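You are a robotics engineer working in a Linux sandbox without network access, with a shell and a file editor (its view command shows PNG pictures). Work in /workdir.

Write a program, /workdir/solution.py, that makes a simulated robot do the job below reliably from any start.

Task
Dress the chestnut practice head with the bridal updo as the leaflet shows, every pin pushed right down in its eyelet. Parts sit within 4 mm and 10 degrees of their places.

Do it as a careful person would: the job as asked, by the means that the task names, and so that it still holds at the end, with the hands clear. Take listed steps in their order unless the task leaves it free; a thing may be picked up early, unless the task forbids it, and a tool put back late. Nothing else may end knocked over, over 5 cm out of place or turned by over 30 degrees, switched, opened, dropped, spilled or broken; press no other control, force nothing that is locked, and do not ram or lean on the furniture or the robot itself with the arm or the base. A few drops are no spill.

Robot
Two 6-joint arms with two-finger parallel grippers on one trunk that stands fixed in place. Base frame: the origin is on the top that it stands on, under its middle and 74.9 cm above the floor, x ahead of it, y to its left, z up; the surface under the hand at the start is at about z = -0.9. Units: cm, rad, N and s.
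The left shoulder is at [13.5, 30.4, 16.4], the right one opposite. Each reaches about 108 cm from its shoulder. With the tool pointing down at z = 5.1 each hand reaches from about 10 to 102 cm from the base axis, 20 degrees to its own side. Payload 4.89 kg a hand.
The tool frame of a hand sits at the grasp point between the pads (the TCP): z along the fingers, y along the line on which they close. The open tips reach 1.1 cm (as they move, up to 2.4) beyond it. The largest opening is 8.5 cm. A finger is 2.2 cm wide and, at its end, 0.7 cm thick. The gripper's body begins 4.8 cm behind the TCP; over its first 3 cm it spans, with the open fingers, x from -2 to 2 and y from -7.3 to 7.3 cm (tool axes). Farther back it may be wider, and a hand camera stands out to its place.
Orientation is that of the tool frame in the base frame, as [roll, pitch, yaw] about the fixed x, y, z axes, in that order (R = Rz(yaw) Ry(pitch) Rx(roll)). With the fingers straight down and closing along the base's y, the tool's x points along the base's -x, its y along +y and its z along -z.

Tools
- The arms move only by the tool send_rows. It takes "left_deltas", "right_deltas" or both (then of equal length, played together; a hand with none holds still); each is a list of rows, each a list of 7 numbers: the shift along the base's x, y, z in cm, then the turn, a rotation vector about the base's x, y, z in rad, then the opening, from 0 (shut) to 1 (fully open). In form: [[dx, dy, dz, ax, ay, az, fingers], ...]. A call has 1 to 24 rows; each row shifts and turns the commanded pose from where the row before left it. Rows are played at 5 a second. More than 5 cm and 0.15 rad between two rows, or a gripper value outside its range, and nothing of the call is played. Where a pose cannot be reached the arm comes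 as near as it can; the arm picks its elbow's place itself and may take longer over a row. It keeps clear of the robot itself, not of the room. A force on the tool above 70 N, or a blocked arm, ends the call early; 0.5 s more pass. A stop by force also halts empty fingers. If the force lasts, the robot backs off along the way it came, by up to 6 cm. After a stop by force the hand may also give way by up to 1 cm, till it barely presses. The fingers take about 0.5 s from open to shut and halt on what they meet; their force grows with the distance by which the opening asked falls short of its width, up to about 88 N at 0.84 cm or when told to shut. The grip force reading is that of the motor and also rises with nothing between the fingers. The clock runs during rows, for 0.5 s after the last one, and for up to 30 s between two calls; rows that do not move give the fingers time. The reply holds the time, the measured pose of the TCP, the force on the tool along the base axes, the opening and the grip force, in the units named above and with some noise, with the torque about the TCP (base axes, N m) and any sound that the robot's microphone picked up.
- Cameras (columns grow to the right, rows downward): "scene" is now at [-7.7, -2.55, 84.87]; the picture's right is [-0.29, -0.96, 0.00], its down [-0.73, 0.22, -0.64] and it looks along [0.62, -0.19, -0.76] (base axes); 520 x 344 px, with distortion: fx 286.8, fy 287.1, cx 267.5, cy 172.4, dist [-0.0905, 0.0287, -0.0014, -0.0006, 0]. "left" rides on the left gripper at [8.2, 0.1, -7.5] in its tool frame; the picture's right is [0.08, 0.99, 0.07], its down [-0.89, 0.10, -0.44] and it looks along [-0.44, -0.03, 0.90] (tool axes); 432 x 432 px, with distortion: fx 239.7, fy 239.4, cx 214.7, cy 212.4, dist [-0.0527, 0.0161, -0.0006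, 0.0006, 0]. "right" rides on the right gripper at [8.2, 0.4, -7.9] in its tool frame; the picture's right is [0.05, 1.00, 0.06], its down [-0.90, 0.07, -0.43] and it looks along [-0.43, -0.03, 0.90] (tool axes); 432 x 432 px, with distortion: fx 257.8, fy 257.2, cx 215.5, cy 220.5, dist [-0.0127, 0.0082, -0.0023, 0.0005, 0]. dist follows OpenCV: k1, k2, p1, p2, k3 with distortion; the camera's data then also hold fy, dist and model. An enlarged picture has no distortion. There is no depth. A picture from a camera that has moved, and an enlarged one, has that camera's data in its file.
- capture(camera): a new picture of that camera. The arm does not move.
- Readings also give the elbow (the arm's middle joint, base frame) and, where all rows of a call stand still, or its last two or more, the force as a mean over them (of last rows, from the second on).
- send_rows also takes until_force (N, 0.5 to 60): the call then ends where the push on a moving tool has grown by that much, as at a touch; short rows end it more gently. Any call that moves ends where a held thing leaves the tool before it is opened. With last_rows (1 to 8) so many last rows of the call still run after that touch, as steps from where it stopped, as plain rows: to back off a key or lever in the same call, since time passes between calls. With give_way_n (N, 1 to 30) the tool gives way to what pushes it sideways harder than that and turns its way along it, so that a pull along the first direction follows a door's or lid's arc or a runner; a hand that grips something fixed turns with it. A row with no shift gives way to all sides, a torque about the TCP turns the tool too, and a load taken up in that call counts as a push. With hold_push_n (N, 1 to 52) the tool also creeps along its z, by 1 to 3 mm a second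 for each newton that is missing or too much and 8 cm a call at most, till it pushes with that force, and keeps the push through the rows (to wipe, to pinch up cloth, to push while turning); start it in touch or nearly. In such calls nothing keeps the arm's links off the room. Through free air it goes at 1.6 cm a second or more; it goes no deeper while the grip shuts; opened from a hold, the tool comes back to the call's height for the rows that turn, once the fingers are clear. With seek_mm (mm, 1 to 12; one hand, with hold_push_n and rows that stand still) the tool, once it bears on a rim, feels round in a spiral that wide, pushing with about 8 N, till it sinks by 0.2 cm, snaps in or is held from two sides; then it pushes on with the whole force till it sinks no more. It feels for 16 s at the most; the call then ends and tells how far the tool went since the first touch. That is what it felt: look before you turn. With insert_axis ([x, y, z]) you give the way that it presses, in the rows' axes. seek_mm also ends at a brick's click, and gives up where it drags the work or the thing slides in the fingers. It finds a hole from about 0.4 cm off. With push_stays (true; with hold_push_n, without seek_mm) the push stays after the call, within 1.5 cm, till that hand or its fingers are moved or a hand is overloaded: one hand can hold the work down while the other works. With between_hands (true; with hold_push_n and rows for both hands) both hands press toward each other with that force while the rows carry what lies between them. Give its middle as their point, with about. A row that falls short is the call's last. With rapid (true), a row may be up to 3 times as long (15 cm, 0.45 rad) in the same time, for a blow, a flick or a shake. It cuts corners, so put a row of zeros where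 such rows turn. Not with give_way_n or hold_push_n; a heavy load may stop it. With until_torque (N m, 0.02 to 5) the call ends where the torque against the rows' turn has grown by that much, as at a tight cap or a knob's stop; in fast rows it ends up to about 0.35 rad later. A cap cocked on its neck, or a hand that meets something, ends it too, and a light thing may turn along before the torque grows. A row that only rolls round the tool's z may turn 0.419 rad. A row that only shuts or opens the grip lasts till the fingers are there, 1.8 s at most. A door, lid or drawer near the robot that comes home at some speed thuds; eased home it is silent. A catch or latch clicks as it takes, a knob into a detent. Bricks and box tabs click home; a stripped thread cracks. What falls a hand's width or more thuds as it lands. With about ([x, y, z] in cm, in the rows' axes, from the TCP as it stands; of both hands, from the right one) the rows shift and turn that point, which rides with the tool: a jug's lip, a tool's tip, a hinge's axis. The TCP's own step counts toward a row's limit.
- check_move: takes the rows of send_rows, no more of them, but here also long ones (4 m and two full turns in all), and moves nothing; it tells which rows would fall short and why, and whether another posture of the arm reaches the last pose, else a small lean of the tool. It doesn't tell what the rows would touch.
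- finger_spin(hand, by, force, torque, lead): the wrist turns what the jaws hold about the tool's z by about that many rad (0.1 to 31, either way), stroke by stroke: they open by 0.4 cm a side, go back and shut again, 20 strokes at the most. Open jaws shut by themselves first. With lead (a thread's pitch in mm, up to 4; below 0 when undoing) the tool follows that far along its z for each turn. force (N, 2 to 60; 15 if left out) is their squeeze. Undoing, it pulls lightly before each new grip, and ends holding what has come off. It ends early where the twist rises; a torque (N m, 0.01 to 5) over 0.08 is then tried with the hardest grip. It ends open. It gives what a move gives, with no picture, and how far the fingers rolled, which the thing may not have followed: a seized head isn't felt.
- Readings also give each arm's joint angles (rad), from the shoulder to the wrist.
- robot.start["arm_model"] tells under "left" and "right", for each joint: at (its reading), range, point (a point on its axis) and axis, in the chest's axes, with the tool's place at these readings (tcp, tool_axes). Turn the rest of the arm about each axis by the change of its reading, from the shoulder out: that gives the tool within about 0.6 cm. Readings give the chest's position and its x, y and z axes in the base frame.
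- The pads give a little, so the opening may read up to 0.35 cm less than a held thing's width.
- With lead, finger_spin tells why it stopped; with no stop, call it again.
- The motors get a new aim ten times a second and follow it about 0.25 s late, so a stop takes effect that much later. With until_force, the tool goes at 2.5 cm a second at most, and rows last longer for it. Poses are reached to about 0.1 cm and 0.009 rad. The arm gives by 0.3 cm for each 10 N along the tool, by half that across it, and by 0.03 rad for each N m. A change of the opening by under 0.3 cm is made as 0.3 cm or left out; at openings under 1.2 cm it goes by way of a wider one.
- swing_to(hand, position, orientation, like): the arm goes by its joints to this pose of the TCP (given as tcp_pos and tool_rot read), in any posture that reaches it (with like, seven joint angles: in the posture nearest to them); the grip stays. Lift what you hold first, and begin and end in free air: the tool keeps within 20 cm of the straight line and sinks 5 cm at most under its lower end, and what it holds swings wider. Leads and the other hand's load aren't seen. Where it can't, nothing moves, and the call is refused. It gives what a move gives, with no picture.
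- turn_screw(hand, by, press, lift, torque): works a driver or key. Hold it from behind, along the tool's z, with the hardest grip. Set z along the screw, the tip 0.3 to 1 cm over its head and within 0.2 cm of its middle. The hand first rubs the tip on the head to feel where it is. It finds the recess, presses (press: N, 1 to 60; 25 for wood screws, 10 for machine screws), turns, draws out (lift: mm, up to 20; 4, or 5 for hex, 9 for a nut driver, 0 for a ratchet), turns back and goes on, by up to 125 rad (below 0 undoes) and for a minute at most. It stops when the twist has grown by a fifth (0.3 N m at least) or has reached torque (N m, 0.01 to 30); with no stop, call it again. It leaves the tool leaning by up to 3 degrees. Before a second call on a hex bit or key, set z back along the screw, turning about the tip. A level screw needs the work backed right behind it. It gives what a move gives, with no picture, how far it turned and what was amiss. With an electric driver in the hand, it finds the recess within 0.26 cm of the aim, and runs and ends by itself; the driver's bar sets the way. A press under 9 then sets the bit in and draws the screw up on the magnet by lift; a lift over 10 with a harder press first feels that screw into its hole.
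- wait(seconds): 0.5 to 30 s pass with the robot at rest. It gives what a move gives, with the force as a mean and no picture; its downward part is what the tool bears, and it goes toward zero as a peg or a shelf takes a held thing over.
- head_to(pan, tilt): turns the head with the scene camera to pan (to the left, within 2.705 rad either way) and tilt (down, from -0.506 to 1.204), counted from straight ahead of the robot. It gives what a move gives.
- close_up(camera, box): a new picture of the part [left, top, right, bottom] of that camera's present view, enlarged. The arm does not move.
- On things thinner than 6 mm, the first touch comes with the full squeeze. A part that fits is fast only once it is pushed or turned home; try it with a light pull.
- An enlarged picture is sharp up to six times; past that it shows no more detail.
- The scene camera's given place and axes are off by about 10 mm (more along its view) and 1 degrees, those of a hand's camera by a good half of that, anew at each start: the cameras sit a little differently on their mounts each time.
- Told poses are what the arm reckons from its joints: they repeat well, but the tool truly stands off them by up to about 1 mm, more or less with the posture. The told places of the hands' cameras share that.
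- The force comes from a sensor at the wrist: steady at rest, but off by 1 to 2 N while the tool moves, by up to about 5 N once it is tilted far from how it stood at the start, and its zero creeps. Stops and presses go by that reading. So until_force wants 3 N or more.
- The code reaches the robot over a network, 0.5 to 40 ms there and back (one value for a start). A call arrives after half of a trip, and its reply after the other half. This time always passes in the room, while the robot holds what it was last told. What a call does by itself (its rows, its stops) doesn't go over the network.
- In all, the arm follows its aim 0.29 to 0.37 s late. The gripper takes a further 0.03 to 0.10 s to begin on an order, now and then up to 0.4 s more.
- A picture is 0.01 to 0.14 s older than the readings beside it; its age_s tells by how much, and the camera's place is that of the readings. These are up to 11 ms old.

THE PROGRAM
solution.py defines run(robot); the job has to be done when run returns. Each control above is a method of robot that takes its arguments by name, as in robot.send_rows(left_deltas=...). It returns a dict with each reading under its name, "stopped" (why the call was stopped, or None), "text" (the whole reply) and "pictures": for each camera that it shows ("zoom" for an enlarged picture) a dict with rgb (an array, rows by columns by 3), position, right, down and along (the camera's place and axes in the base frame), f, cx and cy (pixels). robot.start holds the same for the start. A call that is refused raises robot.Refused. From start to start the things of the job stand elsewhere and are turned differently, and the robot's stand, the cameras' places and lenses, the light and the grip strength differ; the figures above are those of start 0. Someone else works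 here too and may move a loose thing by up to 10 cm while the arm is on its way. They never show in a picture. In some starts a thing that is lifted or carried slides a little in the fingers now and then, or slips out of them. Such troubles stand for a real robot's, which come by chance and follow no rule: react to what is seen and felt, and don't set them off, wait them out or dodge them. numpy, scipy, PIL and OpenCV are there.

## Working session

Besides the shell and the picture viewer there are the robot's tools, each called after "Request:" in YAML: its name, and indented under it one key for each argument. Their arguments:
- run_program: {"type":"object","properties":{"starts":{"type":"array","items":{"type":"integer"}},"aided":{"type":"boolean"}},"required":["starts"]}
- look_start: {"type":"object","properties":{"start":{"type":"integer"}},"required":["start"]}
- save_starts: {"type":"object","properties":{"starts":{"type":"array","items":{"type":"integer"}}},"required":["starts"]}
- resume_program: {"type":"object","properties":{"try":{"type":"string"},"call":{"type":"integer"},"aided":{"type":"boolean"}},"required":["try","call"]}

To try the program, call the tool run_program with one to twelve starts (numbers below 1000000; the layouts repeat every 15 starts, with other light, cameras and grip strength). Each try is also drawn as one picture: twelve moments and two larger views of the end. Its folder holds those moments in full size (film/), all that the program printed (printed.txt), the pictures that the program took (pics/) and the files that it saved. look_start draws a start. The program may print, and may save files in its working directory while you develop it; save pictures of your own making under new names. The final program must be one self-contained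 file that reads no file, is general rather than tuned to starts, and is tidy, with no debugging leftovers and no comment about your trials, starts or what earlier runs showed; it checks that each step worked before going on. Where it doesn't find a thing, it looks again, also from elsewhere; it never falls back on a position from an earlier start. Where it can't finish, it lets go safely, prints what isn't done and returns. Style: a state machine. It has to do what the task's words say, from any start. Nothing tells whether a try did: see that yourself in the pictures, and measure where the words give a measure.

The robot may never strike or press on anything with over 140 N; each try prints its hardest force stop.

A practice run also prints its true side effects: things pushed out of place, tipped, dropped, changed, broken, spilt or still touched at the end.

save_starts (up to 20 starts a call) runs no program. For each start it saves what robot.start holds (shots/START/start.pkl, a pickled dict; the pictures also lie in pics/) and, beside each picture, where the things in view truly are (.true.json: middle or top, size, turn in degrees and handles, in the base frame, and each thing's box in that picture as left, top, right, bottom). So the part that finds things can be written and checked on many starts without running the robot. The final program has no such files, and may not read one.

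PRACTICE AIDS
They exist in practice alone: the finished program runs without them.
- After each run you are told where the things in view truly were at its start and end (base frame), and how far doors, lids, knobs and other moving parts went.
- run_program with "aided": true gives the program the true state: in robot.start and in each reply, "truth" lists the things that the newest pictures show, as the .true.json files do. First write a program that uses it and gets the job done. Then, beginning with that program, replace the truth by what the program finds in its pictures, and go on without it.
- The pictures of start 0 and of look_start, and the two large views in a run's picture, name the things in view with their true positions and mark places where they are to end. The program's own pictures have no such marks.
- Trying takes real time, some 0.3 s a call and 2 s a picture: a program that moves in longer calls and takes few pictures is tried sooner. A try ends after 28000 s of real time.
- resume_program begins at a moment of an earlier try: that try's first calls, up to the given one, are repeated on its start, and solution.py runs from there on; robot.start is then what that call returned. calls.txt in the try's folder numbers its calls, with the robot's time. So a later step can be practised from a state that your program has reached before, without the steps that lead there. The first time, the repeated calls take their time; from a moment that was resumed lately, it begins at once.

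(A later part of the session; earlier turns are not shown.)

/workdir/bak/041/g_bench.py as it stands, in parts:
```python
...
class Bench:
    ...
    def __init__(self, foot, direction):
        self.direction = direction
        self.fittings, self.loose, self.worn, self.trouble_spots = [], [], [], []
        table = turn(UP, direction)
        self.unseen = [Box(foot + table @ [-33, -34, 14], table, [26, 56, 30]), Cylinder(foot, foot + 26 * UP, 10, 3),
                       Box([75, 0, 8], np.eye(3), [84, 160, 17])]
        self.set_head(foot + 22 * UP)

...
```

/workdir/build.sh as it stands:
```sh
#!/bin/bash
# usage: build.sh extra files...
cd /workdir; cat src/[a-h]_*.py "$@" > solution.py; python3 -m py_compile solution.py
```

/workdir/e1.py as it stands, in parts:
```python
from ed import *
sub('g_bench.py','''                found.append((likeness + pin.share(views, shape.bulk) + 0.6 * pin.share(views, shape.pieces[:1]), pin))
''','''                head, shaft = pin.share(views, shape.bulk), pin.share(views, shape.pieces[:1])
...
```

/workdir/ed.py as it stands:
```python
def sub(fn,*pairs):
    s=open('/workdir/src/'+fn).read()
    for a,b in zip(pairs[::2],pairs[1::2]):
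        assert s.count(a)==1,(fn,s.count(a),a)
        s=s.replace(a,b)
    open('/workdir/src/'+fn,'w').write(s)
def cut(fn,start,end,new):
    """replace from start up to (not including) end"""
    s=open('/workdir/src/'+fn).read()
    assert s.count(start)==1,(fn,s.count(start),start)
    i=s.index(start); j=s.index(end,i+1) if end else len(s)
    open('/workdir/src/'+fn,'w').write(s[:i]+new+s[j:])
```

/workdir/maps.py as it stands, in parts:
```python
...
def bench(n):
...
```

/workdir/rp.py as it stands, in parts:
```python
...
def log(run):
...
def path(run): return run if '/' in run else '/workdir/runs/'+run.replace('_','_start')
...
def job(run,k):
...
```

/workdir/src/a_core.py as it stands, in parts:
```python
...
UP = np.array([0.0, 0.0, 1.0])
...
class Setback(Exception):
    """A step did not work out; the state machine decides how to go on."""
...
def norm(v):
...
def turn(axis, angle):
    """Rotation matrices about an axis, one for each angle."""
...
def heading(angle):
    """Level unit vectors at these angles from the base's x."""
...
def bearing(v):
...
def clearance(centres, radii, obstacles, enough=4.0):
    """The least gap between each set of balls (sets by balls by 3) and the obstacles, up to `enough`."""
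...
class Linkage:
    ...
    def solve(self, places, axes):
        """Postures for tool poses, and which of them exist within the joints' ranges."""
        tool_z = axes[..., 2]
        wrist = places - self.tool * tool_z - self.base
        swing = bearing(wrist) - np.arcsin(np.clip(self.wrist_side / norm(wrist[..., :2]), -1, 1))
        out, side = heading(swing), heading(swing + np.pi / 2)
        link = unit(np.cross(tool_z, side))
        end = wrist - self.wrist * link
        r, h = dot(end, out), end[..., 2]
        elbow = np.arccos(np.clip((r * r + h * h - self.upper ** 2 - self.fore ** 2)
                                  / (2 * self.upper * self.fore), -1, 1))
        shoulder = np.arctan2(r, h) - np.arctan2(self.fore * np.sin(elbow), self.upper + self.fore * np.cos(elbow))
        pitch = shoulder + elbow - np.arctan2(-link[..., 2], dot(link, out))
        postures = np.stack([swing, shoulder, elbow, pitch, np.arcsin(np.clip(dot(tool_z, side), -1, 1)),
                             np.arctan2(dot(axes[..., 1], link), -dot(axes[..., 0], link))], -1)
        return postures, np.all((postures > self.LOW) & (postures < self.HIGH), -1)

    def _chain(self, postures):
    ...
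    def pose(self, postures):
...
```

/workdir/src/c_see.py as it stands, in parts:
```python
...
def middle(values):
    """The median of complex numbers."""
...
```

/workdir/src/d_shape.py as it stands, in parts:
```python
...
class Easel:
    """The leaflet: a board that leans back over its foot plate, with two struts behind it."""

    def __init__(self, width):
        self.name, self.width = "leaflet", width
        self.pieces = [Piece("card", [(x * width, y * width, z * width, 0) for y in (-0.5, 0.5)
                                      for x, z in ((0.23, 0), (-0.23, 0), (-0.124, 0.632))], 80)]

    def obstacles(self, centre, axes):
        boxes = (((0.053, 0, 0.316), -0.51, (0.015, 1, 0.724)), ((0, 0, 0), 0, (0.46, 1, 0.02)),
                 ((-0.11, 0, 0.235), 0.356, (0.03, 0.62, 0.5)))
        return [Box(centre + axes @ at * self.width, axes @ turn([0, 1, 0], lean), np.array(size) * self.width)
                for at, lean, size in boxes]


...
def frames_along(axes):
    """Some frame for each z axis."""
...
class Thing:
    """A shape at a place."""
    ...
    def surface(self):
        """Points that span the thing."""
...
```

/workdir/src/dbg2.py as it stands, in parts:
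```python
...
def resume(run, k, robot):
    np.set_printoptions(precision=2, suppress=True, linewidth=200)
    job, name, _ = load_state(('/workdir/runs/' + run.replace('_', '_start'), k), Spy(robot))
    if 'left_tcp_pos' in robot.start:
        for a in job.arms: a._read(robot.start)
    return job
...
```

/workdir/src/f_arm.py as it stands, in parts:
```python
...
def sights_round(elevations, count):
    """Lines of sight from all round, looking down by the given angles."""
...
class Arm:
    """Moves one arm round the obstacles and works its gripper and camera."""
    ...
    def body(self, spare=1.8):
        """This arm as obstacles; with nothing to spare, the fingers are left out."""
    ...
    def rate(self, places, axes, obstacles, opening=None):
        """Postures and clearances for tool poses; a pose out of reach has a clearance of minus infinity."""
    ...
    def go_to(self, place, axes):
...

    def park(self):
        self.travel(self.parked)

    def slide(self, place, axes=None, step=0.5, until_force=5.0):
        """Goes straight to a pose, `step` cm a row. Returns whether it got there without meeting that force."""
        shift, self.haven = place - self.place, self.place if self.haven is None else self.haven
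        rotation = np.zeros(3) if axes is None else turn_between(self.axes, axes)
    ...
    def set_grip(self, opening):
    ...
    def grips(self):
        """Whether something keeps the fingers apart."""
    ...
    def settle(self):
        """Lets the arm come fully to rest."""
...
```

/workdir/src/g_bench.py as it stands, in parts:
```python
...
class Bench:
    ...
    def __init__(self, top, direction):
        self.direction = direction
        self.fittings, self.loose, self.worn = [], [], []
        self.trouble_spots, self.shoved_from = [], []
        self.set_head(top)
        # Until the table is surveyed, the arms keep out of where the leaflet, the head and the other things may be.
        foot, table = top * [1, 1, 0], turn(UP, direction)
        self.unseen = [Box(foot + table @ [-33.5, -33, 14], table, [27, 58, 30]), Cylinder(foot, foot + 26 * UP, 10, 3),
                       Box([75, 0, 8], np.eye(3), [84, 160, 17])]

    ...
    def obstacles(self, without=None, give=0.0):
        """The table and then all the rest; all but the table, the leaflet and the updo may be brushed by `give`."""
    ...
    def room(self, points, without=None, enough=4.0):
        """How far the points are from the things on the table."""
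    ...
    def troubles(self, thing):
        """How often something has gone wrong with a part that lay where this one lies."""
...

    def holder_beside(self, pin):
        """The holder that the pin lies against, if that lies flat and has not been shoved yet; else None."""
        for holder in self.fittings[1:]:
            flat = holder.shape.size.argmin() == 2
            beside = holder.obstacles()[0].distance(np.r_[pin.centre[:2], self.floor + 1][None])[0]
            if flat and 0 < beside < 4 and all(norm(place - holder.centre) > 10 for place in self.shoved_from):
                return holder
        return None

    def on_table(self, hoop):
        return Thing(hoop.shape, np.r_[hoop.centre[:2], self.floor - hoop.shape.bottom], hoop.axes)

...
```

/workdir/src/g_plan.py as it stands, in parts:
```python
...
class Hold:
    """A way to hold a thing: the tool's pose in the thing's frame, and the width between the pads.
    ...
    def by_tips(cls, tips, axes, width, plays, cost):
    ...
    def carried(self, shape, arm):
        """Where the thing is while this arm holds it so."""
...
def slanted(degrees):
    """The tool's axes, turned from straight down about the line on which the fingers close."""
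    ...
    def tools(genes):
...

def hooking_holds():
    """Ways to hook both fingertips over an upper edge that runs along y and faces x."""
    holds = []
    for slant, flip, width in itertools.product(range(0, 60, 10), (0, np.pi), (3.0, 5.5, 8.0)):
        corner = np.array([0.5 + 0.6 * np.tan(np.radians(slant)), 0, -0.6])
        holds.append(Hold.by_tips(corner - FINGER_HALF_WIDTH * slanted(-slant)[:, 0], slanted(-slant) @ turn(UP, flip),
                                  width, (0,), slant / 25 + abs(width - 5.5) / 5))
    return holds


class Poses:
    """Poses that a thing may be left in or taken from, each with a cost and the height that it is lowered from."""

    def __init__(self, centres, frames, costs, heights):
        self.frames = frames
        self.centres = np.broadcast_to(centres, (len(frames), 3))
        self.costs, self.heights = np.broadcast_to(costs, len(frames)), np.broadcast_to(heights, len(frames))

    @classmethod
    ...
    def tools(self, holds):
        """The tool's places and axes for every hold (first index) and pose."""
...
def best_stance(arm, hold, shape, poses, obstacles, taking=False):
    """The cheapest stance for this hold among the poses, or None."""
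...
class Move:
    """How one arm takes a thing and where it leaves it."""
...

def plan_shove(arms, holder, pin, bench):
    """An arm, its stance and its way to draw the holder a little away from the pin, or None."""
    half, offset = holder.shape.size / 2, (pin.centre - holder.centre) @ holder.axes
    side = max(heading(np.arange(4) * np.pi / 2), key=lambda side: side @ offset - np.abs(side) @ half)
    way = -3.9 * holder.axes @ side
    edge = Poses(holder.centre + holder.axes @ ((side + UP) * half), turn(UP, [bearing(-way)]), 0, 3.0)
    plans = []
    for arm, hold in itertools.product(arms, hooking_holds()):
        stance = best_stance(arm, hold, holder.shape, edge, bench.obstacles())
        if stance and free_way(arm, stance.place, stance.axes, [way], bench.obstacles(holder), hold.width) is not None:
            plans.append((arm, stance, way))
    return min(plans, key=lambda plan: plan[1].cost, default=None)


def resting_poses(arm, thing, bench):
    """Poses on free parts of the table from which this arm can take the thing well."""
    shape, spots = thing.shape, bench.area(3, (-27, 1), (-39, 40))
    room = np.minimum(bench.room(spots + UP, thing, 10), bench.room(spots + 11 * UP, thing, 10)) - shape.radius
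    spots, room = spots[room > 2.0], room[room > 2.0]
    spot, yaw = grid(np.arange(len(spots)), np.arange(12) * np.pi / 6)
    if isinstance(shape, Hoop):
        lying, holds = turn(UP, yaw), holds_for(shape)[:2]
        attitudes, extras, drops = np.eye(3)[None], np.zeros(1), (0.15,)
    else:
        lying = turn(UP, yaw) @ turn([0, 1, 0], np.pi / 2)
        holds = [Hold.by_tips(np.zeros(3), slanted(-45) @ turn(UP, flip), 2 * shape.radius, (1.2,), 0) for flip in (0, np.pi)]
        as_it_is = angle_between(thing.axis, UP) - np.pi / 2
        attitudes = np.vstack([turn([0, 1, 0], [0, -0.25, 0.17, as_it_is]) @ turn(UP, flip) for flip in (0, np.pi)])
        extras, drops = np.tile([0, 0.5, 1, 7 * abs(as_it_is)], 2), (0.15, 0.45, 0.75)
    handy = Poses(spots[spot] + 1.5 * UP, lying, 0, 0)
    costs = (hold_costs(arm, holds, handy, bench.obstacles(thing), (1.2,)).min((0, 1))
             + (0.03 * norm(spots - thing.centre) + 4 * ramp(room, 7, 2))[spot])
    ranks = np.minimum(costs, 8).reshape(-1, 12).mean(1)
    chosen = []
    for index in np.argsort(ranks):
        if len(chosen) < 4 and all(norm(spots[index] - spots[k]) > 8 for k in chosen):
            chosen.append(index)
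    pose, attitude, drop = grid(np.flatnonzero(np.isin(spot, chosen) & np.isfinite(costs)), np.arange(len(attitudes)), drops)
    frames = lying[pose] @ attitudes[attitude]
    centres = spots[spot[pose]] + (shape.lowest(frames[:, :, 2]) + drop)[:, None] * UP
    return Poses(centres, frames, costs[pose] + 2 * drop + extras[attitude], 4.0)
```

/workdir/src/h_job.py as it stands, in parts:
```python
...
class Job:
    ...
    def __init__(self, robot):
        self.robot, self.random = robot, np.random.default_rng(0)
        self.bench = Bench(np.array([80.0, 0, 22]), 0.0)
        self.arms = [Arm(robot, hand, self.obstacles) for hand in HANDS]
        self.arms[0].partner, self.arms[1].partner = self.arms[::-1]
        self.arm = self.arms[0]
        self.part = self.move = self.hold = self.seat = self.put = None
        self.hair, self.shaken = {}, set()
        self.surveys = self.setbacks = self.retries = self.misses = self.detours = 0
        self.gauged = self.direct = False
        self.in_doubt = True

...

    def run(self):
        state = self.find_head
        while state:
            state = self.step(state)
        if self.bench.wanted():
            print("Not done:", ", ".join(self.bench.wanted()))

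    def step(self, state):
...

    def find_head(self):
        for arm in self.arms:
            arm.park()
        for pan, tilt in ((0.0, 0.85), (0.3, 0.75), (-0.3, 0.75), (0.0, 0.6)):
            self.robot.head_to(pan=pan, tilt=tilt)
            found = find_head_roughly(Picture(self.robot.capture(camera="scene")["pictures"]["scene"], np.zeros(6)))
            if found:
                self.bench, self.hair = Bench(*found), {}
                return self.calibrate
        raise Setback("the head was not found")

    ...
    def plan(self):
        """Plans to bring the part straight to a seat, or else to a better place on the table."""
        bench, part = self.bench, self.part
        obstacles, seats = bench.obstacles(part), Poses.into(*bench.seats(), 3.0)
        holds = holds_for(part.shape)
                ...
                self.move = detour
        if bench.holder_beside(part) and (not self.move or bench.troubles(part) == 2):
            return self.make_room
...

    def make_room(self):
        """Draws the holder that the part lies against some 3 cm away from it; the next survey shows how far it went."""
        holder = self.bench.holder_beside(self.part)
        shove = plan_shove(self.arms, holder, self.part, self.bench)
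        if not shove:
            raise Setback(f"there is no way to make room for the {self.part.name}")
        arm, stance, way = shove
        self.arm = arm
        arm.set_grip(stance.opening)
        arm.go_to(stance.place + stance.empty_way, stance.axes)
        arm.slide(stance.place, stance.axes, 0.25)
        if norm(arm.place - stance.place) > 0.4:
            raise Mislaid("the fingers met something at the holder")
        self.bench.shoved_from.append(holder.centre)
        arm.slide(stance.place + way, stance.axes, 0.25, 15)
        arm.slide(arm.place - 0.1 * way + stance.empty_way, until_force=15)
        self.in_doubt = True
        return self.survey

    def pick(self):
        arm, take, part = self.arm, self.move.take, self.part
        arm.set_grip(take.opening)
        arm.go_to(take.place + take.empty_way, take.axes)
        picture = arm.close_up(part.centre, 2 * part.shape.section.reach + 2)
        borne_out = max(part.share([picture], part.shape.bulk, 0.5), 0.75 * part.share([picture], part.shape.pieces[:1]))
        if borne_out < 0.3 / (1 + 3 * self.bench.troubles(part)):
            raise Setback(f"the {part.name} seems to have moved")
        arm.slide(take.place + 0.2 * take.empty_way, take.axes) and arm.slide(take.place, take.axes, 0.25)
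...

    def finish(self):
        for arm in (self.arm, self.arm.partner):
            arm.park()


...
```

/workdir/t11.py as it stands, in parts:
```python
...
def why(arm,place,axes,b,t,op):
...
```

```bash
cd /workdir && cat > /tmp/e6.py <<'EOF'
import sys; sys.path.insert(0,'/workdir')
from ed import *
cut('g_plan.py','def hooking_holds():','class Poses:','''def edge_holds(easel):
    """Ways to set the open fingers astride the top edge of the leaflet's board, near its middle."""
    board, holds = turn([0, 1, 0], Easel.LEAN), []
    for along, slant, flip in itertools.product(np.linspace(-0.2, 0.2, 5), range(-60, 61, 20), (0, np.pi)):
        tips = easel.width * (Easel.TOP + [0, along, 0]) - 1.8 * board[:, 2]
        holds.append(Hold.by_tips(tips, board @ turn(UP, np.pi / 2) @ slanted(slant) @ turn(UP, flip),
                                  3.5, (0,), 20 * abs(along) + abs(slant) / 40))
    return holds


''')
cut('g_plan.py','def plan_shove(','def resting_poses(','''def plan_room(arms, part, bench):
    """A small move of the leaflet that lets the nearer arm reach the part better, or None."""
    leaflet, reacher = bench.fittings[0], min(arms, key=lambda arm: norm(arm.linkage.base - part.centre))
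    postures, reached = reacher.linkage.solve(part.centre, frames_along(sights_round((1.15, 1.4), 8)))
    balls = reacher.linkage.balls(np.vstack([reacher.parked, postures[reached]]))

    def merit(moved):
        gaps = clearance(*balls, moved.obstacles())
        return gaps.mean() + min(gaps[0], 2.0)

    choices = [Thing(leaflet.shape, leaflet.centre + 3.8 * heading(way), turn(UP, spin) @ leaflet.axes)
               for way in np.arange(8) * np.pi / 4 for spin in (0, -0.17, 0.17)]
    goal = max([leaflet] + [moved for moved in choices if bench.room(moved.surface(), leaflet).min() > 1], key=merit)
    if goal is leaflet:
        return None
    moves = []
    for arm, hold in itertools.product(arms, edge_holds(leaflet.shape)):
        stances = [best_stance(arm, hold, leaflet.shape, Poses(pose.centre, pose.axes[None], 0, 1.0),
                               bench.obstacles(leaflet) + pose.obstacles()) for pose in (leaflet, goal)]
        moves += [Move(arm, *stances)] if all(stances) else []
    return min(moves, key=lambda move: move.cost, default=None)


''')
sub('g_bench.py','''        self.fittings, self.loose, self.worn = [], [], []
        self.trouble_spots, self.shoved_from = [], []
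''','''        self.fittings, self.loose, self.worn, self.trouble_spots = [], [], [], []
''')
cut('g_bench.py','    def holder_beside(','    def on_table(','')
sub('d_shape.py','''with two struts behind it."""
''','''with two struts behind it."""
    LEAN, TOP = -0.51, np.array([-0.124, 0, 0.632])
''','(-0.124, 0.632))], 80)]','self.TOP[::2])], 80)]','((0.053, 0, 0.316), -0.51,','((0.053, 0, 0.316), self.LEAN,')
sub('h_job.py','if bench.holder_beside(part) and (not self.move or bench.troubles(part) == 2):','if not self.move and not self.room_made:',
'self.gauged = self.direct = False','self.gauged = self.direct = self.room_made = False')
cut('h_job.py','    def make_room(self):','    def pick(self):','''    def make_room(self):
        """Sets the leaflet a little aside, where it keeps the arm from the part. That is done once at the most."""
        move, leaflet = plan_room(self.arms, self.part, self.bench), self.bench.fittings[0]
        if not move:
            raise Setback(f"there is no way to take the {self.part.name}")
        arm, take, put = move.arm, move.take, move.put
        self.arm = arm
        arm.partner.park()
        arm.set_grip(take.opening)
        arm.go_to(take.place + take.empty_way, take.axes)
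        if not arm.slide(take.place, take.axes):
            raise Setback("the fingers met something at the leaflet")
        arm.set_grip(0)
        arm.settle()
        self.room_made = arm.grips()
        if self.room_made:
            arm.slide(take.place + take.loaded_way, until_force=20)
            arm.slide(put.place + put.loaded_way, put.axes, 0.4, 12)
            arm.slide(arm.place - put.loaded_way, step=0.25, until_force=20)
            self.bench.fittings[0] = take.hold.carried(leaflet.shape, arm)
        arm.set_grip(put.opening)
        arm.slide(arm.place + put.empty_way)
        if not self.room_made:
            raise Setback("the fingers missed the leaflet")
        return self.inspect

''')
EOF
python /tmp/e6.py; sed -i '$d' src/dbg2.py; echo "Job.room_made = False" >> src/dbg2.py; cat > t30.py <<'EOF'
from t11 import *
import itertools,time
j=job('041_44',123); b,t=j.bench,j.part; arm=j.arms[1]; b.trouble_spots=[]
for x,y,yaw in ((27.56,-36.83,-6.8),(25.5,-36,0),(25.5,-33,-8),(27,-40,8),(26,-33,-14),(23.5,-36,0)):
    L=b.fittings[0]=Thing(Easel(41.2),[x,y,b.floor],turn(UP,np.radians(yaw))); t0=time.time()
    m=plan_room(j.arms,t,b)
    print(x,y,yaw,'parkgap',arm.gaps(arm.parked[None],b.obstacles()),m and (m.arm.hand,round(m.cost,1),m.take.hold.place,why(m.arm,m.take.place,m.take.axes,b,None,3.5)),'%.0fs'%(time.time()-t0))
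    if not m: continue
    a=m.put.axes@m.take.hold.axes.T; b.fittings[0]=Thing(L.shape,m.put.centre,a); t0=time.time(); print('   ->',m.put.centre,np.degrees(bearing(a[:,0])).round())
    try: r=j.plan().__name__; m=j.move; print('    ',r,m and (j.direct,round(m.take.cost,1),round(m.take.hold.width,1),why(m.arm,m.take.place,m.take.axes,b,t,m.take.opening)),'%.0fs'%(time.time()-t0))
    except Setback as e: print('    ',e)
EOF
python t30.py | sed 's/np.float64//g'
```

```text
27.56 -36.83 -6.8 parkgap [-0.46] ('left', (0.8), array([-5.35,  0.  , 26.48]), 'q=[-1.34  0.69  0.98  1.85  0.48  0.4 ] z=[ 0.48 -0.06 -0.87] ') 1s
   -> [ 31.36 -36.83   0.03] -17.0
     pick (False, (1.3), (1.7), 'q=[-0.23  0.8   1.24  2.03 -0.05  0.27] z=[-0.02 -0.04 -1.  ] leaflet link6 0.79; holder hand[ 1.1  -2.78  1.26] 0.32') 4s
25.5 -36 0 parkgap [-2.7] ('left', (0.9), array([-5.35,  0.  , 26.48]), 'q=[-1.37  0.71  0.91  1.73  0.5   0.23] z=[ 0.49  0.   -0.87] ') 1s
   -> [ 29.3  -36.     0.03] -10.0
     pick (False, (3.3), (0.3), 'q=[-0.15  0.76  1.42  2.36 -0.17 -1.29] z=[ 0.15 -0.2  -0.97] floor hand[-1.1   1.34  2.42] 0.42; leaflet link7 0.54; holder hand[ 0.9   1.44 -1.98] 0.14') 3s
25.5 -33 -8 parkgap [-2.83] ('left', (0.8), array([-5.35,  0.  , 26.48]), 'q=[-1.35  0.57  1.17  1.93  0.47  0.41] z=[ 0.48 -0.07 -0.87] ') 1s
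   -> [ 29.3  -33.     0.03] 2.0
     pick (False, (1.9), (1.7), 'q=[-0.18  0.7   1.63  2.73 -0.18  0.27] z=[ 0.35 -0.24 -0.91] leaflet link7 0.60; holder hand[ 1.1  -2.78  1.26] -0.22') 6s
27 -40 8 parkgap [-2.24] ('left', (1.3), array([-5.29,  0.79, 26.36]), 'q=[-1.35  0.68  1.09  2.2   0.44  0.28] z=[ 0.5  -0.27 -0.82] ') 1s
   -> [ 30.8  -40.     0.03] -2.0
     pick (False, (1.9), (1.7), 'q=[-0.22  0.76  1.33  2.17 -0.07  0.28] z=[ 0.05 -0.09 -0.99] leaflet link7 0.52; holder hand[ 1.1  -2.78  0.56] 0.17') 4s
26 -33 -14 parkgap [-2.58] ('left', (0.8), array([-5.35,  0.  , 26.48]), 'q=[-1.33  0.53  1.24  2.03  0.45  0.54] z=[ 0.47 -0.12 -0.87] ') 1s
   -> [ 29.8  -33.     0.03] -4.0
     pick (False, (3.5), (0.3), 'q=[-0.15  0.76  1.42  2.37 -0.17 -1.31] z=[ 0.16 -0.2  -0.97] floor hand[-1.1   1.34  2.42] 0.40; leaflet link7 0.43; holder hand[ 0.9   1.44 -1.98] 0.12') 3s
23.5 -36 0 parkgap [-4.57] ('left', (0.9), array([-5.35,  0.  , 26.48]), 'q=[-1.39  0.71  0.91  1.72  0.5   0.2 ] z=[ 0.49  0.   -0.87] ') 1s
   -> [ 27.3  -36.     0.03] -10.0
     make_room None 5s
```

```bash
cd /workdir && sed -i 's/b.trouble_spots=\[\]$/b.trouble_spots=[]; arm.parked=np.array(Arm.PARKED["right"])/' t30.py && python t30.py | sed 's/np.float64//g' | cut -c1-210; cat > src/x.py <<'EOF'
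def drive(job, state, until):
    k = 0; spy = job.robot
    while state and not until(job, state.__name__):
        name = state.__name__; state = job.step(state); p = job.part
        print(name, spy.n, (p.centre, p.axis) if name in ('inspect', 'lay_down') else (job.arm.opening, job.arm.squeeze, job.move.take.hold.width) if name == 'pick' else '')
        if name == 'make_room':
            L = job.bench.fittings[0]; print('leaflet', L.centre, Rotation.from_matrix(L.axes).as_rotvec(degrees=True))
            job.arm.park(); spy.head_to(pan=-0.8, tilt=1.15); spy.capture(camera='scene'); print([t for t in spy.truth or [] if t['name'] == 'leaflet'])
def run(robot):
    job = resume('041_44', 123, robot); job.arms[1].parked = np.array(Arm.PARKED['right']); job.setbacks = 10; job.bench.trouble_spots = []
    spy = job.robot; spy.head_to(pan=-0.8, tilt=1.15); spy.capture(camera='scene'); print([t for t in spy.truth or [] if t['name'] == 'leaflet'])
    drive(job, job.plan, lambda j, s: False)
EOF
./build.sh src/dbg.py src/dbg2.py src/x.py; python -c "import solution"; sed -n '769,772p' runs/041_start44/calls.txt | cut -c1-120
```

```text
27.56 -36.83 -6.8 parkgap [3.83] ('left', (0.8), array([-5.35,  0.  , 26.48]), 'q=[-1.34  0.69  0.98  1.85  0.48  0.4 ] z=[ 0.48 -0.06 -0.87] ') 1s
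   -> [ 31.36 -36.83   0.03] -17.0
     pick (False, (1.3), (1.7), 'q=[-0.23  0.8   1.24  2.03 -0.05  0.27] z=[-0.02 -0.04 -1.  ] leaflet link6 0.79; holder hand[ 1.1  -2.78  1.26] 0.32') 4s
25.5 -36 0 parkgap [1.23] ('left', (0.9), array([-5.35,  0.  , 26.48]), 'q=[-1.37  0.71  0.91  1.73  0.5   0.23] z=[ 0.49  0.   -0.87] ') 1s
   -> [ 29.3  -36.     0.03] -10.0
     pick (False, (3.3), (0.3), 'q=[-0.15  0.76  1.42  2.36 -0.17 -1.29] z=[ 0.15 -0.2  -0.97] floor hand[-1.1   1.34  2.42] 0.42; leaflet link7 0.54; holder hand[ 0.9   1.44 -1.98] 0.14') 3s
25.5 -33 -8 parkgap [1.52] ('left', (0.8), array([-5.35,  0.  , 26.48]), 'q=[-1.35  0.57  1.17  1.93  0.47  0.41] z=[ 0.48 -0.07 -0.87] ') 1s
   -> [ 29.3  -33.     0.03] -8.0
     pick (False, (1.6), (1.7), 'q=[-0.19  0.7   1.56  2.59 -0.15  0.28] z=[ 0.28 -0.21 -0.94] leaflet link7 0.67; holder hand[ 1.1  -2.78  0.56] -0.13') 6s
27 -40 8 parkgap [1.19] ('left', (1.3), array([-5.29,  0.79, 26.36]), 'q=[-1.35  0.68  1.09  2.2   0.44  0.28] z=[ 0.5  -0.27 -0.82] ') 1s
   -> [ 30.8  -40.     0.03] -2.0
     pick (False, (1.9), (1.7), 'q=[-0.22  0.76  1.33  2.17 -0.07  0.28] z=[ 0.05 -0.09 -0.99] leaflet link7 0.52; holder hand[ 1.1  -2.78  0.56] 0.17') 4s
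26 -33 -14 parkgap [2.03] ('left', (0.8), array([-5.35,  0.  , 26.48]), 'q=[-1.33  0.53  1.24  2.03  0.45  0.54] z=[ 0.47 -0.12 -0.87] ') 1s
   -> [ 29.8  -33.     0.03] -14.0
     pick (False, (3.1), (0.3), 'q=[-0.14  0.76  1.42  2.36 -0.2  -1.33] z=[ 0.15 -0.22 -0.97] floor hand[-1.1   1.34  2.42] 0.40; leaflet link7 0.61; holder hand[-0.9   3.04 -2.68] 0.15') 3s
23.5 -36 0 parkgap [-0.64] ('left', (0.9), array([-5.35,  0.  , 26.48]), 'q=[-1.39  0.71  0.91  1.72  0.5   0.2 ] z=[ 0.49  0.   -0.87] ') 1s
   -> [ 27.3  -36.     0.03] -10.0
     make_room None 5s
769 1276.8 s close_up
770 1283.7 s send_rows
771 1284.8 s send_rows
772 1284.8 s close_up
```

Request:
resume_program:
  try: "041_start44"
  call: 769
  aided: true

```text
start 44: the program ran to its end; ended at 1410 s after 68 calls; force stops 0; side effects: none; picture: runs/044_start44/film.png
truly, at the start (base frame, cm): hair bun middle [55.8, -18.1, 1.7], turned 41.0 degrees; plait ring middle [47.0, 11.4, 1.1], turned 84.0 degrees; pin curl middle [55.4, -38.5, 1.3], turned 68.0 degrees; pin curl middle [61.2, -32.4, 1.3], turned 2.0 degrees; pin curl middle [66.9, -49.6, 1.3], turned 86.0 degrees; pin curl middle [81.7, -45.7, 1.3], turned 152.0 degrees; pin curl middle [85.2, -19.0, 2.1], turned -112.0 degrees; pearl pin middle [79.4, 14.9, 3.3], turned 102.0 degrees; blossom pin middle [74.5, 15.5, 3.1], turned 1.0 degrees; pearl pin middle [80.0, 19.8, 3.3], turned 35.0 degrees; blossom pin middle [75.1, 20.4, 3.1], turned 132.0 degrees; pearl pin middle [80.5, 24.6, 3.3], turned 173.0 degrees; blossom pin middle [75.7, 25.2, 3.1], turned -157.0 degrees; pearl pin middle [81.1, 29.5, 3.3], turned -62.0 degrees; blossom pin middle [76.3, 30.1, 3.1], turned 156.0 degrees; rose pin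 middle [71.0, -20.2, 0.9], turned 6.0 degrees
truly, at the end (base frame, cm): hair bun middle [70.3, -5.4, 23.1], turned 15.0 degrees; plait ring middle [70.4, -5.2, 21.5], turned 42.0 degrees; pin curl middle [73.3, -4.5, 24.4], turned -129.0 degrees; pin curl middle [72.0, -8.1, 24.4], turned 20.0 degrees; pin curl middle [67.3, -4.3, 24.4], turned -6.0 degrees; pin curl middle [81.7, -45.7, 1.3], turned 152.0 degrees; pin curl middle [68.2, -7.8, 24.4], turned 133.0 degrees; pearl pin middle [76.6, -5.5, 22.6], turned -46.0 degrees; blossom pin middle [75.1, -1.0, 22.4], turned -5.0 degrees; pearl pin middle [70.0, -11.5, 22.6], turned -164.0 degrees; blossom pin middle [74.5, -9.9, 22.4], turned -112.0 degrees; pearl pin middle [64.1, -4.9, 22.6], turned -68.0 degrees; blossom pin middle [65.7, -9.5, 22.4], turned 100.0 degrees; pearl pin middle [70.6, 1.1, 22.6], turned -61.0 degrees; blossom pin middle [66.1, -0.6, 22.4], turned -16.0 degrees; rose pin middle [71.0, -20.2, 0.9], turned 6.0 degrees
[]
plan 3 
Setback in make_room: the left arm finds no free way.
make_room 6 
leaflet [ 27.56 -36.83   0.03] [ 0.   0.  -6.8]
[]
recover 10 
HOOP bun True off [-0.11 -0.15] turn -0.5 worst 0.22 vacant 1 share 0.78
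inspect 22 (array([ 81.05, -46.92,   1.19]), array([-0.49, -0.87,  0.02]))
plan 22 
Setback in make_room: the left arm finds no free way.
make_room 25 
leaflet [ 27.56 -36.83   0.03] [ 0.   0.  -6.8]
[]
recover 29 
HOOP bun True off [-0.12 -0.14] turn -0.2 worst 0.19 vacant 1 share 0.85
inspect 41 (array([ 81.08, -46.88,   1.21]), array([-0.47, -0.88, -0.02]))
plan 41 
Setback in make_room: the left arm finds no free way.
make_room 44 
leaflet [ 27.56 -36.83   0.03] [ 0.   0.  -6.8]
[]
recover 48 
HOOP bun True off [-0.1  -0.14] turn -0.2 worst 0.18 vacant 1 share 0.85
inspect 60 (array([ 81.05, -46.94,   1.22]), array([-0.49, -0.87,  0.02]))
plan 60 
Setback in make_room: the left arm finds no free way.
make_room 63 
leaflet [ 27.56 -36.83   0.03] [ 0.   0.  -6.8]
[]
recover 67 
finish 69
```

```bash
cd /workdir && cat > t31.py <<'EOF'
from t11 import *
j=job('041_44',123); b=j.bench; L=b.fittings[0]
for a in j.arms: a.posture=np.array(Arm.PARKED[a.hand]); a.place,a.axes=a.linkage.pose(a.posture)
board=turn([0,1,0],Easel.LEAN)
for arm,pq in ((j.arms[0],Arm.PARKED['right']),(j.arms[0],(0.1,-0.6,1.1,0.8,0,0)),(j.arms[0],(0.0,-0.85,1.0,0.5,0,0)),(j.arms[1],Arm.PARKED['left'])):
    a=arm.partner; a.posture=np.array(pq); a.place,a.axes=a.linkage.pose(a.posture); print(arm.hand,pq,a.place)
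    for along in np.arange(-.2,.45,.1):
        row=[]
        for slant in range(-80,81,20):
            tips=L.shape.width*(Easel.TOP+[0,along,0])-1.8*board[:,2]
            H=[Hold.by_tips(tips,board@turn(UP,np.pi/2)@slanted(slant)@turn(UP,f),3.5,(0,),0) for f in (0,np.pi)]
            P,A=Poses(L.centre,L.axes[None],0,1).tools(H)
            row.append(min(arm.rate(P[:,0],A[:,0],b.obstacles(),3.5)[1].max()*4,arm.rate(P[:,0],A[:,0],a.body(.01))[1].max()))
        print('  %.1f'%along,np.array(row).round(1))
EOF
python t31.py
```

```text
left (-0.5, -0.25, 1.5, 1.25, 0, 0) [ 44.63 -47.82  45.73]
  -0.2 [-inf -inf -inf -inf -6.1 -7.6 -3.2 -8.7 -inf]
  -0.1 [-inf -inf -inf -inf -8.8 -5.8 -1.3 -8.7 -inf]
  0.0 [-inf -inf -inf -inf -7.5 -4.4 -0.3 -inf -inf]
  0.1 [-inf -inf -inf -7.1 -6.1 -2.   0.4 -inf -inf]
  0.2 [-inf -inf -inf -6.9 -5.3  0.5  3.  -inf -inf]
  0.3 [-inf -inf -3.9 -5.9 -3.9  3.1  4.  -inf -inf]
  0.4 [-inf -inf -4.8 -4.5 -1.8  4.   4.  -inf -inf]
left (0.1, -0.6, 1.1, 0.8, 0, 0) [ 16.12 -27.51  65.71]
  -0.2 [-inf -inf -inf -inf  4.   4.   2.2 -8.7 -inf]
  -0.1 [-inf -inf -inf -inf  4.   4.   2.8 -8.7 -inf]
  0.0 [-inf -inf -inf -inf   4.   4.   4. -inf -inf]
  0.1 [-inf -inf -inf   4.   4.   4.   4. -inf -inf]
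  0.2 [-inf -inf -inf   4.   4.   4.   4. -inf -inf]
  0.3 [-inf -inf   4.   4.   4.   4.   4. -inf -inf]
  0.4 [-inf -inf   4.   4.   4.   4.   4. -inf -inf]
left (0.0, -0.85, 1.0, 0.5, 0, 0) [ -2.37 -28.6   63.9 ]
  -0.2 [-inf -inf -inf -inf  4.   4.   2.2 -8.7 -inf]
  -0.1 [-inf -inf -inf -inf  4.   4.   2.8 -8.7 -inf]
  0.0 [-inf -inf -inf -inf   4.   4.   4. -inf -inf]
  0.1 [-inf -inf -inf   4.   4.   4.   4. -inf -inf]
  0.2 [-inf -inf -inf   4.   4.   4.   4. -inf -inf]
  0.3 [-inf -inf   4.   4.   4.   4.   4. -inf -inf]
  0.4 [-inf -inf   4.   4.   4.   4.   4. -inf -inf]
right (0.9, -0.1, 1.45, 1.35, 0, 0) [43.87 68.14 43.07]
  -0.2 [ -4.2  -inf  -inf  -inf  -inf  -inf  -inf -36.  -36. ]
  -0.1 [ -4.2  -inf  -inf  -inf  -inf  -inf  -3.3 -36.  -36. ]
  0.0 [-4.2 -inf -inf -inf -inf -inf -3.3 -8.7 -3.6]
  0.1 [ -4.2  -inf  -inf  -inf  -inf   4.    4.   -8.7 -16.7]
  0.2 [ -4.2  -inf  -inf  -inf  -inf   4.    4.   -7.8 -16.5]
  0.3 [-4.1 -inf -inf -inf  4.   4.   4.  -0.1 -6.9]
  0.4 [-inf -inf -inf -inf  4.   4.   4.   3.6  3.5]
```

```bash
cd /workdir && cat > /tmp/e7.py <<'EOF'
import sys; sys.path.insert(0,'/workdir')
from ed import *
sub('a_core.py','''        return postures, np.all((postures > self.LOW) & (postures < self.HIGH), -1)
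''','''        off_axis = norm(wrist[..., :2]) > abs(self.wrist_side) + 4
        return postures, off_axis & np.all((postures > self.LOW) & (postures < self.HIGH), -1)
''')
sub('g_plan.py','np.linspace(-0.2, 0.2, 5), range(-60, 61, 20)','np.linspace(-0.3, 0.3, 13), range(-45, 46, 15)',
'''        stances = [best_stance(arm, hold, leaflet.shape, Poses(pose.centre, pose.axes[None], 0, 1.0),
                               bench.obstacles(leaflet) + pose.obstacles()) for pose in (leaflet, goal)]
''','''        obstacles = bench.obstacles(leaflet) + arm.partner.body(4.0)
        stances = [best_stance(arm, hold, leaflet.shape, Poses(pose.centre, pose.axes[None], 0, 1.0),
                               obstacles + pose.obstacles()) for pose in (leaflet, goal)]
''')
sub('h_job.py','''        move, leaflet = plan_room(''','''        self.park()
        move, leaflet = plan_room(''','''        self.arm = arm
        arm.partner.park()
''','''        self.arm = arm
''','''    def find_head(self):
        for arm in self.arms:
            arm.park()
''','''    def find_head(self):
        self.park()
''','''    def finish(self):
        for arm in (self.arm, self.arm.partner):
            arm.park()
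''','''    def finish(self):
        self.park()
''','''    def run(self):
''','''    def park(self):
        for arm in (self.arm, self.arm.partner):
            arm.park()

    def run(self):
''')
EOF
python /tmp/e7.py; sed -i 's/^for x,y,yaw in/for a in j.arms: a.posture=np.array(Arm.PARKED[a.hand]); a.place,a.axes=a.linkage.pose(a.posture)\nfor x,y,yaw in/' t30.py; python t30.py | sed 's/np.float64//g' | cut -c1-210 | grep parkgap;./build.sh src/dbg.py src/dbg2.py src/x.py; python -c "import solution"
```

```text
27.56 -36.83 -6.8 parkgap [3.83] ('right', (2.9), array([-5.02,  3.69, 25.89]), 'q=[ 0.72 -0.52  2.3   1.33 -0.82 -0.31] z=[ 0.26 -0.74 -0.62] ') 2s
25.5 -36 0 parkgap [1.23] ('right', (3.1), array([-5.02,  3.69, 25.89]), 'q=[ 0.84 -0.59  2.33  1.29 -0.82 -0.32] z=[ 0.35 -0.71 -0.62] ') 2s
25.5 -33 -8 parkgap [1.52] ('right', (1.9), array([-5.02,  1.63, 25.89]), 'q=[ 0.83 -0.47  2.25  1.22 -0.76 -0.16] z=[ 0.24 -0.75 -0.62] ') 2s
27 -40 8 parkgap [1.19] ('right', (7.0), array([-5.02, 11.93, 25.89]), 'q=[ 0.97 -0.53  2.31  1.34 -0.82 -0.34] z=[ 0.44 -0.65 -0.62] ') 2s
26 -33 -14 parkgap [2.03] ('right', (1.9), array([-5.2 ,  1.15, 26.21]), 'q=[ 0.74 -0.64  2.3   1.43 -0.68 -0.37] z=[ 0.29 -0.59 -0.76] ') 3s
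23.5 -36 0 parkgap [-0.64] ('right', (2.6), array([-5.02,  1.63, 25.89]), 'q=[ 0.84 -0.68  2.36  1.23 -0.82 -0.32] z=[ 0.35 -0.71 -0.62] ') 2s
```

Request:
resume_program:
  try: "041_start44"
  call: 769
  aided: true

```text
start 44: the program ran to its end; ended at 1581 s after 182 calls; force stops 0; side effects: none; picture: runs/045_start44/film.png
truly, at the start (base frame, cm): hair bun middle [55.8, -18.1, 1.7], turned 41.0 degrees; plait ring middle [47.0, 11.4, 1.1], turned 84.0 degrees; pin curl middle [55.4, -38.5, 1.3], turned 68.0 degrees; pin curl middle [61.2, -32.4, 1.3], turned 2.0 degrees; pin curl middle [66.9, -49.6, 1.3], turned 86.0 degrees; pin curl middle [81.7, -45.7, 1.3], turned 152.0 degrees; pin curl middle [85.2, -19.0, 2.1], turned -112.0 degrees; pearl pin middle [79.4, 14.9, 3.3], turned 102.0 degrees; blossom pin middle [74.5, 15.5, 3.1], turned 1.0 degrees; pearl pin middle [80.0, 19.8, 3.3], turned 35.0 degrees; blossom pin middle [75.1, 20.4, 3.1], turned 132.0 degrees; pearl pin middle [80.5, 24.6, 3.3], turned 173.0 degrees; blossom pin middle [75.7, 25.2, 3.1], turned -157.0 degrees; pearl pin middle [81.1, 29.5, 3.3], turned -62.0 degrees; blossom pin middle [76.3, 30.1, 3.1], turned 156.0 degrees; rose pin middle [71.0, -20.2, 0.9], turned 6.0 degrees
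truly, at the end (base frame, cm): hair bun middle [70.3, -5.4, 23.1], turned 15.0 degrees; plait ring middle [70.4, -5.2, 21.5], turned 42.0 degrees; pin curl middle [73.3, -4.5, 24.4], turned -129.0 degrees; pin curl middle [72.0, -8.1, 24.4], turned 20.0 degrees; pin curl middle [67.3, -4.3, 24.4], turned -6.0 degrees; pin curl middle [70.5, -2.2, 24.4], turned -38.0 degrees; pin curl middle [68.2, -7.8, 24.4], turned 133.0 degrees; blossom pin middle [75.1, -1.0, 22.4], turned -5.0 degrees; pearl pin middle [70.0, -11.5, 22.6], turned -164.0 degrees; blossom pin middle [74.5, -9.9, 22.4], turned -112.0 degrees; pearl pin middle [64.1, -4.9, 22.6], turned -68.0 degrees; blossom pin middle [65.7, -9.5, 22.4], turned 100.0 degrees; pearl pin middle [70.6, 1.1, 22.6], turned -61.0 degrees; blossom pin middle [66.1, -0.6, 22.4], turned -16.0 degrees; rose pin middle [70.4, -5.3, 24.8], turned 48.0 degrees; leaflet middle [31.4, -36.9, 12.9], turned 73.0 degrees
[]
plan 3 
make_room 15 
leaflet [ 31.55 -36.91   0.14] [ -0.12  -0.38 -16.78]
[{'name': 'leaflet', 'centre': [31.4, -36.9, 12.9], 'size': [40.9, 18.8, 25.8], 'yaw': 73.0, 'tilt': 0, 'foot_top_z': [0.0, 25.8]}]
inspect 24 (array([ 81.07, -46.89,   1.35]), array([-0.48, -0.88,  0.05]))
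plan 24 
pick 33 (1.12, 40.9, np.float64(1.6525243166489496))
carry 34 
lay_down 38 (array([ 60.36, -38.01,   1.47]), array([-0.5 , -0.87,  0.  ]))
inspect 44 (array([ 60.44, -38.15,   1.33]), array([-0.49, -0.87,  0.03]))
plan 44 
pick 53 (1.79, 18.4, np.float64(2.6646954605964313))
carry 55 
align 64 
lower 70 
press 74 
inspect 80 (array([ 71.75, -18.19,   1.62]), array([0.32, 0.9 , 0.3 ]))
plan 80 
pick 89 (3.04, 40.9, np.float64(3.0571699858005568))
carry 90 
align 99 
FORCE [ 0.7  0.4 -2.3] [71.02 -7.41 29.57]
FORCE [ 1.   1.  -2.9] [71.01 -7.43 31.19]
lower 106 
align 119 
FORCE [ 0.8  0.6 -3.1] [70.94 -7.33 29.65]
FORCE [ 1.2  0.8 -3.3] [70.95 -7.35 31.2 ]
lower 126 
align 138 
FORCE [ 1.5  2.  -0.2] [70.99 -7.6  29.76]
FORCE [ 0.7  0.9 -3.3] [71.02 -7.66 31.13]
FORCE [-0.1  0.4 -1.1] [71.16 -7.52 29.94]
FORCE [ 0.7  0.8 -3.5] [71.17 -7.53 31.16]
lower 151 
align 163 
FORCE [-1.7 -1.4  0.4] [71.12 -7.16 30.11]
FORCE [ 0.4  1.  -3. ] [71.16 -7.12 31.13]
lower 175 
press 180 
inspect 180 (array([ 71.75, -18.19,   1.62]), array([0.32, 0.9 , 0.3 ]))
finish 183
```

```bash
cd /workdir; cat show.py; cat > t32.py <<'EOF'
from rp import *
run,h=sys.argv[1],sys.argv[2]; L=log(run)
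for r in sys.argv[3:]:
    a,b=map(int,r.split('-'))
    for n in range(a,b+1):
        l=L[n]; k=l['kw'].get(h+'_deltas'); p=l['rep']
        if k: print(n,len(k),np.sum(k,0)[:3],l['kw'].get('until_force'),'->',p[h+'_tcp_pos'],p[h+'_wrist_force'],p[h+'_torque'],p[h+'_gripper_width'],(p['stopped'] or '')[:18])
    print()
EOF
python t32.py 045_44 right 99-105 119-125 138-150 163-179
```

```text
import sys
from logs import *
L=load(sys.argv[1],False)
a=int(sys.argv[2]); b=int(sys.argv[3]) if len(sys.argv)>3 else None
std=('tcp_pos','tool_rot','wrist_force','torque:','gripper_width','grip_force','joint angles','elbow:','chest ','head pan','time_s','joints allow','mean force','taken','times; it has')
for l in L[a:b]:
    r=l['rep'];kw=dict(l['kw'])
    h=[k[:-7] for k in kw if k.endswith('_deltas')]
    s=f"{l['n']} {l['tag']} {l['name'][:5]}"
    if h:
        h=h[0];rows=np.array(kw.pop(h+'_deltas'))
        s+=f" {h[0]} t={r['time_s']} n={len(rows)} d={rows[:,:3].sum(0).round(2)} g={rows[-1,6]*8.5:.2f} {kw or ''} -> {r[h+'_tcp_pos']} F={r[h+'_wrist_force']} w={r[h+'_gripper_width']} gf={r[h+'_grip_force']}"
        if len(sys.argv)>4: s+=f" q={r[h+'_joint angles']} rot={r[h+'_tool_rot']}"
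    ex=[t for t in r['text'].split('\n') if not any(k in t for k in std)]
    print(s,' | '.join(ex))
99 1 [ 0.04 -0.23 -0.37] 5.0 -> [71.08, -7.43, 30.83] [0.9, 0.3, -2.5] [0.4, 0.19, 0.2] 3.04 
100 1 [-0.04  0.03 -0.36] 5.0 -> [71.02, -7.37, 30.47] [1.1, 0.7, -2.6] [0.4, 0.2, 0.25] 3.04 
101 10 [ 0.02 -0.03 -1.2 ] 3 -> [70.99, -7.41, 29.67] [0.7, 0.7, -2.7] [0.37, 0.21, 0.2] 3.04 stopped in row 9 (
102 1 [ 0.    0.   -0.12] 8 -> [71.02, -7.42, 29.57] [0.8, 0.5, -2.3] [0.38, 0.22, 0.23] 3.04 
103 2 [0. 0. 0.] None -> [71.02, -7.41, 29.57] [0.7, 0.4, -2.3] [0.36, 0.18, 0.19] 3.04 
104 4 [0.02 0.01 1.6 ] 15 -> [71.01, -7.43, 31.21] [0.9, 1.1, -3.0] [0.43, 0.19, 0.21] 3.04 
105 2 [0. 0. 0.] None -> [71.01, -7.43, 31.19] [1.0, 1.0, -2.9] [0.42, 0.19, 0.23] 3.04 

119 1 [-0.14  0.08 -0.22] 5.0 -> [70.96, -7.27, 30.97] [1.2, 0.3, -3.0] [0.46, 0.23, 0.23] 3.04 
120 1 [-0.03 -0.03 -0.42] 5.0 -> [70.87, -7.34, 30.52] [0.9, 0.6, -2.8] [0.41, 0.19, 0.21] 3.04 
121 10 [ 0.06  0.04 -1.17] 3 -> [70.93, -7.33, 29.77] [0.8, 0.5, -3.1] [0.45, 0.2, 0.17] 3.04 stopped in row 9 (
122 1 [ 0.    0.   -0.12] 8 -> [70.95, -7.33, 29.64] [1.1, 0.8, -3.2] [0.45, 0.21, 0.23] 3.04 
123 2 [0. 0. 0.] None -> [70.94, -7.33, 29.65] [0.8, 0.6, -3.1] [0.45, 0.2, 0.18] 3.04 
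124 4 [-0.01  0.03  1.6 ] 15 -> [70.95, -7.35, 31.19] [1.0, 0.6, -3.4] [0.47, 0.22, 0.21] 3.04 
125 2 [0. 0. 0.] None -> [70.95, -7.35, 31.2] [1.2, 0.8, -3.3] [0.45, 0.22, 0.24] 3.04 

138 1 [ 0.   -0.35 -0.34] 5.0 -> [71.06, -7.66, 30.89] [0.6, 0.7, -2.8] [0.41, 0.17, 0.17] 3.04 
139 1 [-0.03  0.02 -0.4 ] 5.0 -> [71.04, -7.66, 30.5] [0.7, 0.8, -2.8] [0.4, 0.19, 0.19] 3.04 
140 11 [-0.01  0.02 -1.21] 3 -> [71.03, -7.56, 29.76] [0.4, 0.8, -3.0] [0.44, 0.19, 0.15] 3.04 stopped in row 9 (
141 1 [ 0.    0.   -0.12] 8 -> [70.99, -7.6, 29.77] [1.5, 2.0, -0.2] [0.57, 0.12, 0.1] 3.04 
142 2 [0. 0. 0.] None -> [70.99, -7.6, 29.76] [1.5, 2.0, -0.2] [0.58, 0.13, 0.1] 3.04 
143 3 [ 0.04 -0.04  1.43] 15 -> [71.02, -7.66, 31.14] [0.4, 0.6, -3.0] [0.44, 0.2, 0.13] 3.04 
144 2 [0. 0. 0.] None -> [71.02, -7.66, 31.13] [0.7, 0.9, -3.3] [0.46, 0.22, 0.18] 3.04 
145 2 [ 0.1   0.14 -0.64] 5.0 -> [71.16, -7.52, 30.53] [0.4, 0.0, -2.7] [0.42, 0.16, 0.13] 3.04 
146 11 [-0.04 -0.   -1.24] 3 -> [71.17, -7.54, 30.0] [0.8, 0.5, -1.5] [0.38, 0.18, 0.2] 3.04 stopped in row 7 (
147 1 [ 0.    0.   -0.12] 8 -> [71.16, -7.54, 29.99] [0.3, 0.0, 0.6] [0.45, 0.21, 0.17] 3.04 
148 2 [0. 0. 0.] None -> [71.16, -7.52, 29.94] [-0.1, 0.4, -1.1] [0.4, 0.24, 0.21] 3.04 
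149 3 [-0.04 -0.    1.25] 15 -> [71.16, -7.53, 31.16] [0.9, 0.6, -3.7] [0.52, 0.23, 0.21] 3.04 
150 2 [0. 0. 0.] None -> [71.17, -7.53, 31.16] [0.7, 0.8, -3.5] [0.5, 0.21, 0.19] 3.04 

163 1 [ 0.2   0.28 -0.18] 5.0 -> [71.12, -7.16, 30.97] [0.9, 0.4, -2.8] [0.43, 0.2, 0.2] 3.04 
164 1 [ 0.02 -0.01 -0.4 ] 5.0 -> [71.11, -7.15, 30.58] [0.6, 0.4, -2.9] [0.42, 0.18, 0.18] 3.04 
165 11 [ 0.03 -0.02 -1.21] 3 -> [71.09, -7.17, 30.11] [0.7, 0.5, -2.0] [0.41, 0.2, 0.2] 3.04 stopped in row 7 (
166 1 [ 0.    0.   -0.12] 8 -> [71.12, -7.16, 30.11] [-1.2, -1.0, 0.4] [0.37, 0.35, 0.27] 3.04 
167 2 [0. 0. 0.] None -> [71.12, -7.16, 30.11] [-1.7, -1.4, 0.4] [0.39, 0.32, 0.18] 3.04 
168 3 [ 0.02 -0.01  1.16] 15 -> [71.16, -7.13, 31.13] [0.4, 0.3, -3.4] [0.51, 0.2, 0.13] 3.04 
169 2 [0. 0. 0.] None -> [71.16, -7.12, 31.13] [0.4, 1.0, -3.0] [0.42, 0.17, 0.15] 3.04 
170 2 [-0.12 -0.16 -0.56] 5.0 -> [71.13, -7.31, 30.61] [0.8, 0.5, -2.7] [0.42, 0.19, 0.19] 3.04 
171 11 [-0.09  0.03 -1.24] 3 -> [70.98, -7.32, 29.39] [0.7, 0.2, -2.7] [0.4, 0.19, 0.16] 3.04 
172 3 [ 0.    0.   -0.67] 3 -> [70.96, -7.34, 28.7] [0.8, 0.4, -2.6] [0.41, 0.2, 0.2] 3.04 
173 1 [0. 0. 0.] None -> [70.96, -7.34, 28.69] [0.9, 0.6, -2.7] [0.42, 0.2, 0.2] 3.69 
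174 7 [-0.04 -0.01  3.  ] 10 -> [70.92, -7.29, 31.79] [0.8, 0.9, -3.0] [0.43, 0.2, 0.19] 3.69 
175 1 [0. 0. 0.] None -> [70.92, -7.29, 31.78] [0.8, 0.8, -3.2] [0.47, 0.21, 0.18] 0.0 
177 13 [-0.5   1.91  0.98] None -> [70.42, -5.38, 32.77] [-0.2, 0.3, -0.5] [-0.04, 0.04, -0.02] 0.0 
178 17 [-0.   -0.   -3.25] 6 -> [70.43, -5.43, 30.21] [0.0, 0.4, 0.1] [-0.01, 0.04, -0.01] 0.0 stopped in row 17 
179 6 [-0.01  0.05  2.56] 15 -> [70.36, -5.39, 32.74] [0.2, 0.1, -0.9] [0.03, 0.09, -0.02] 0.0 
```

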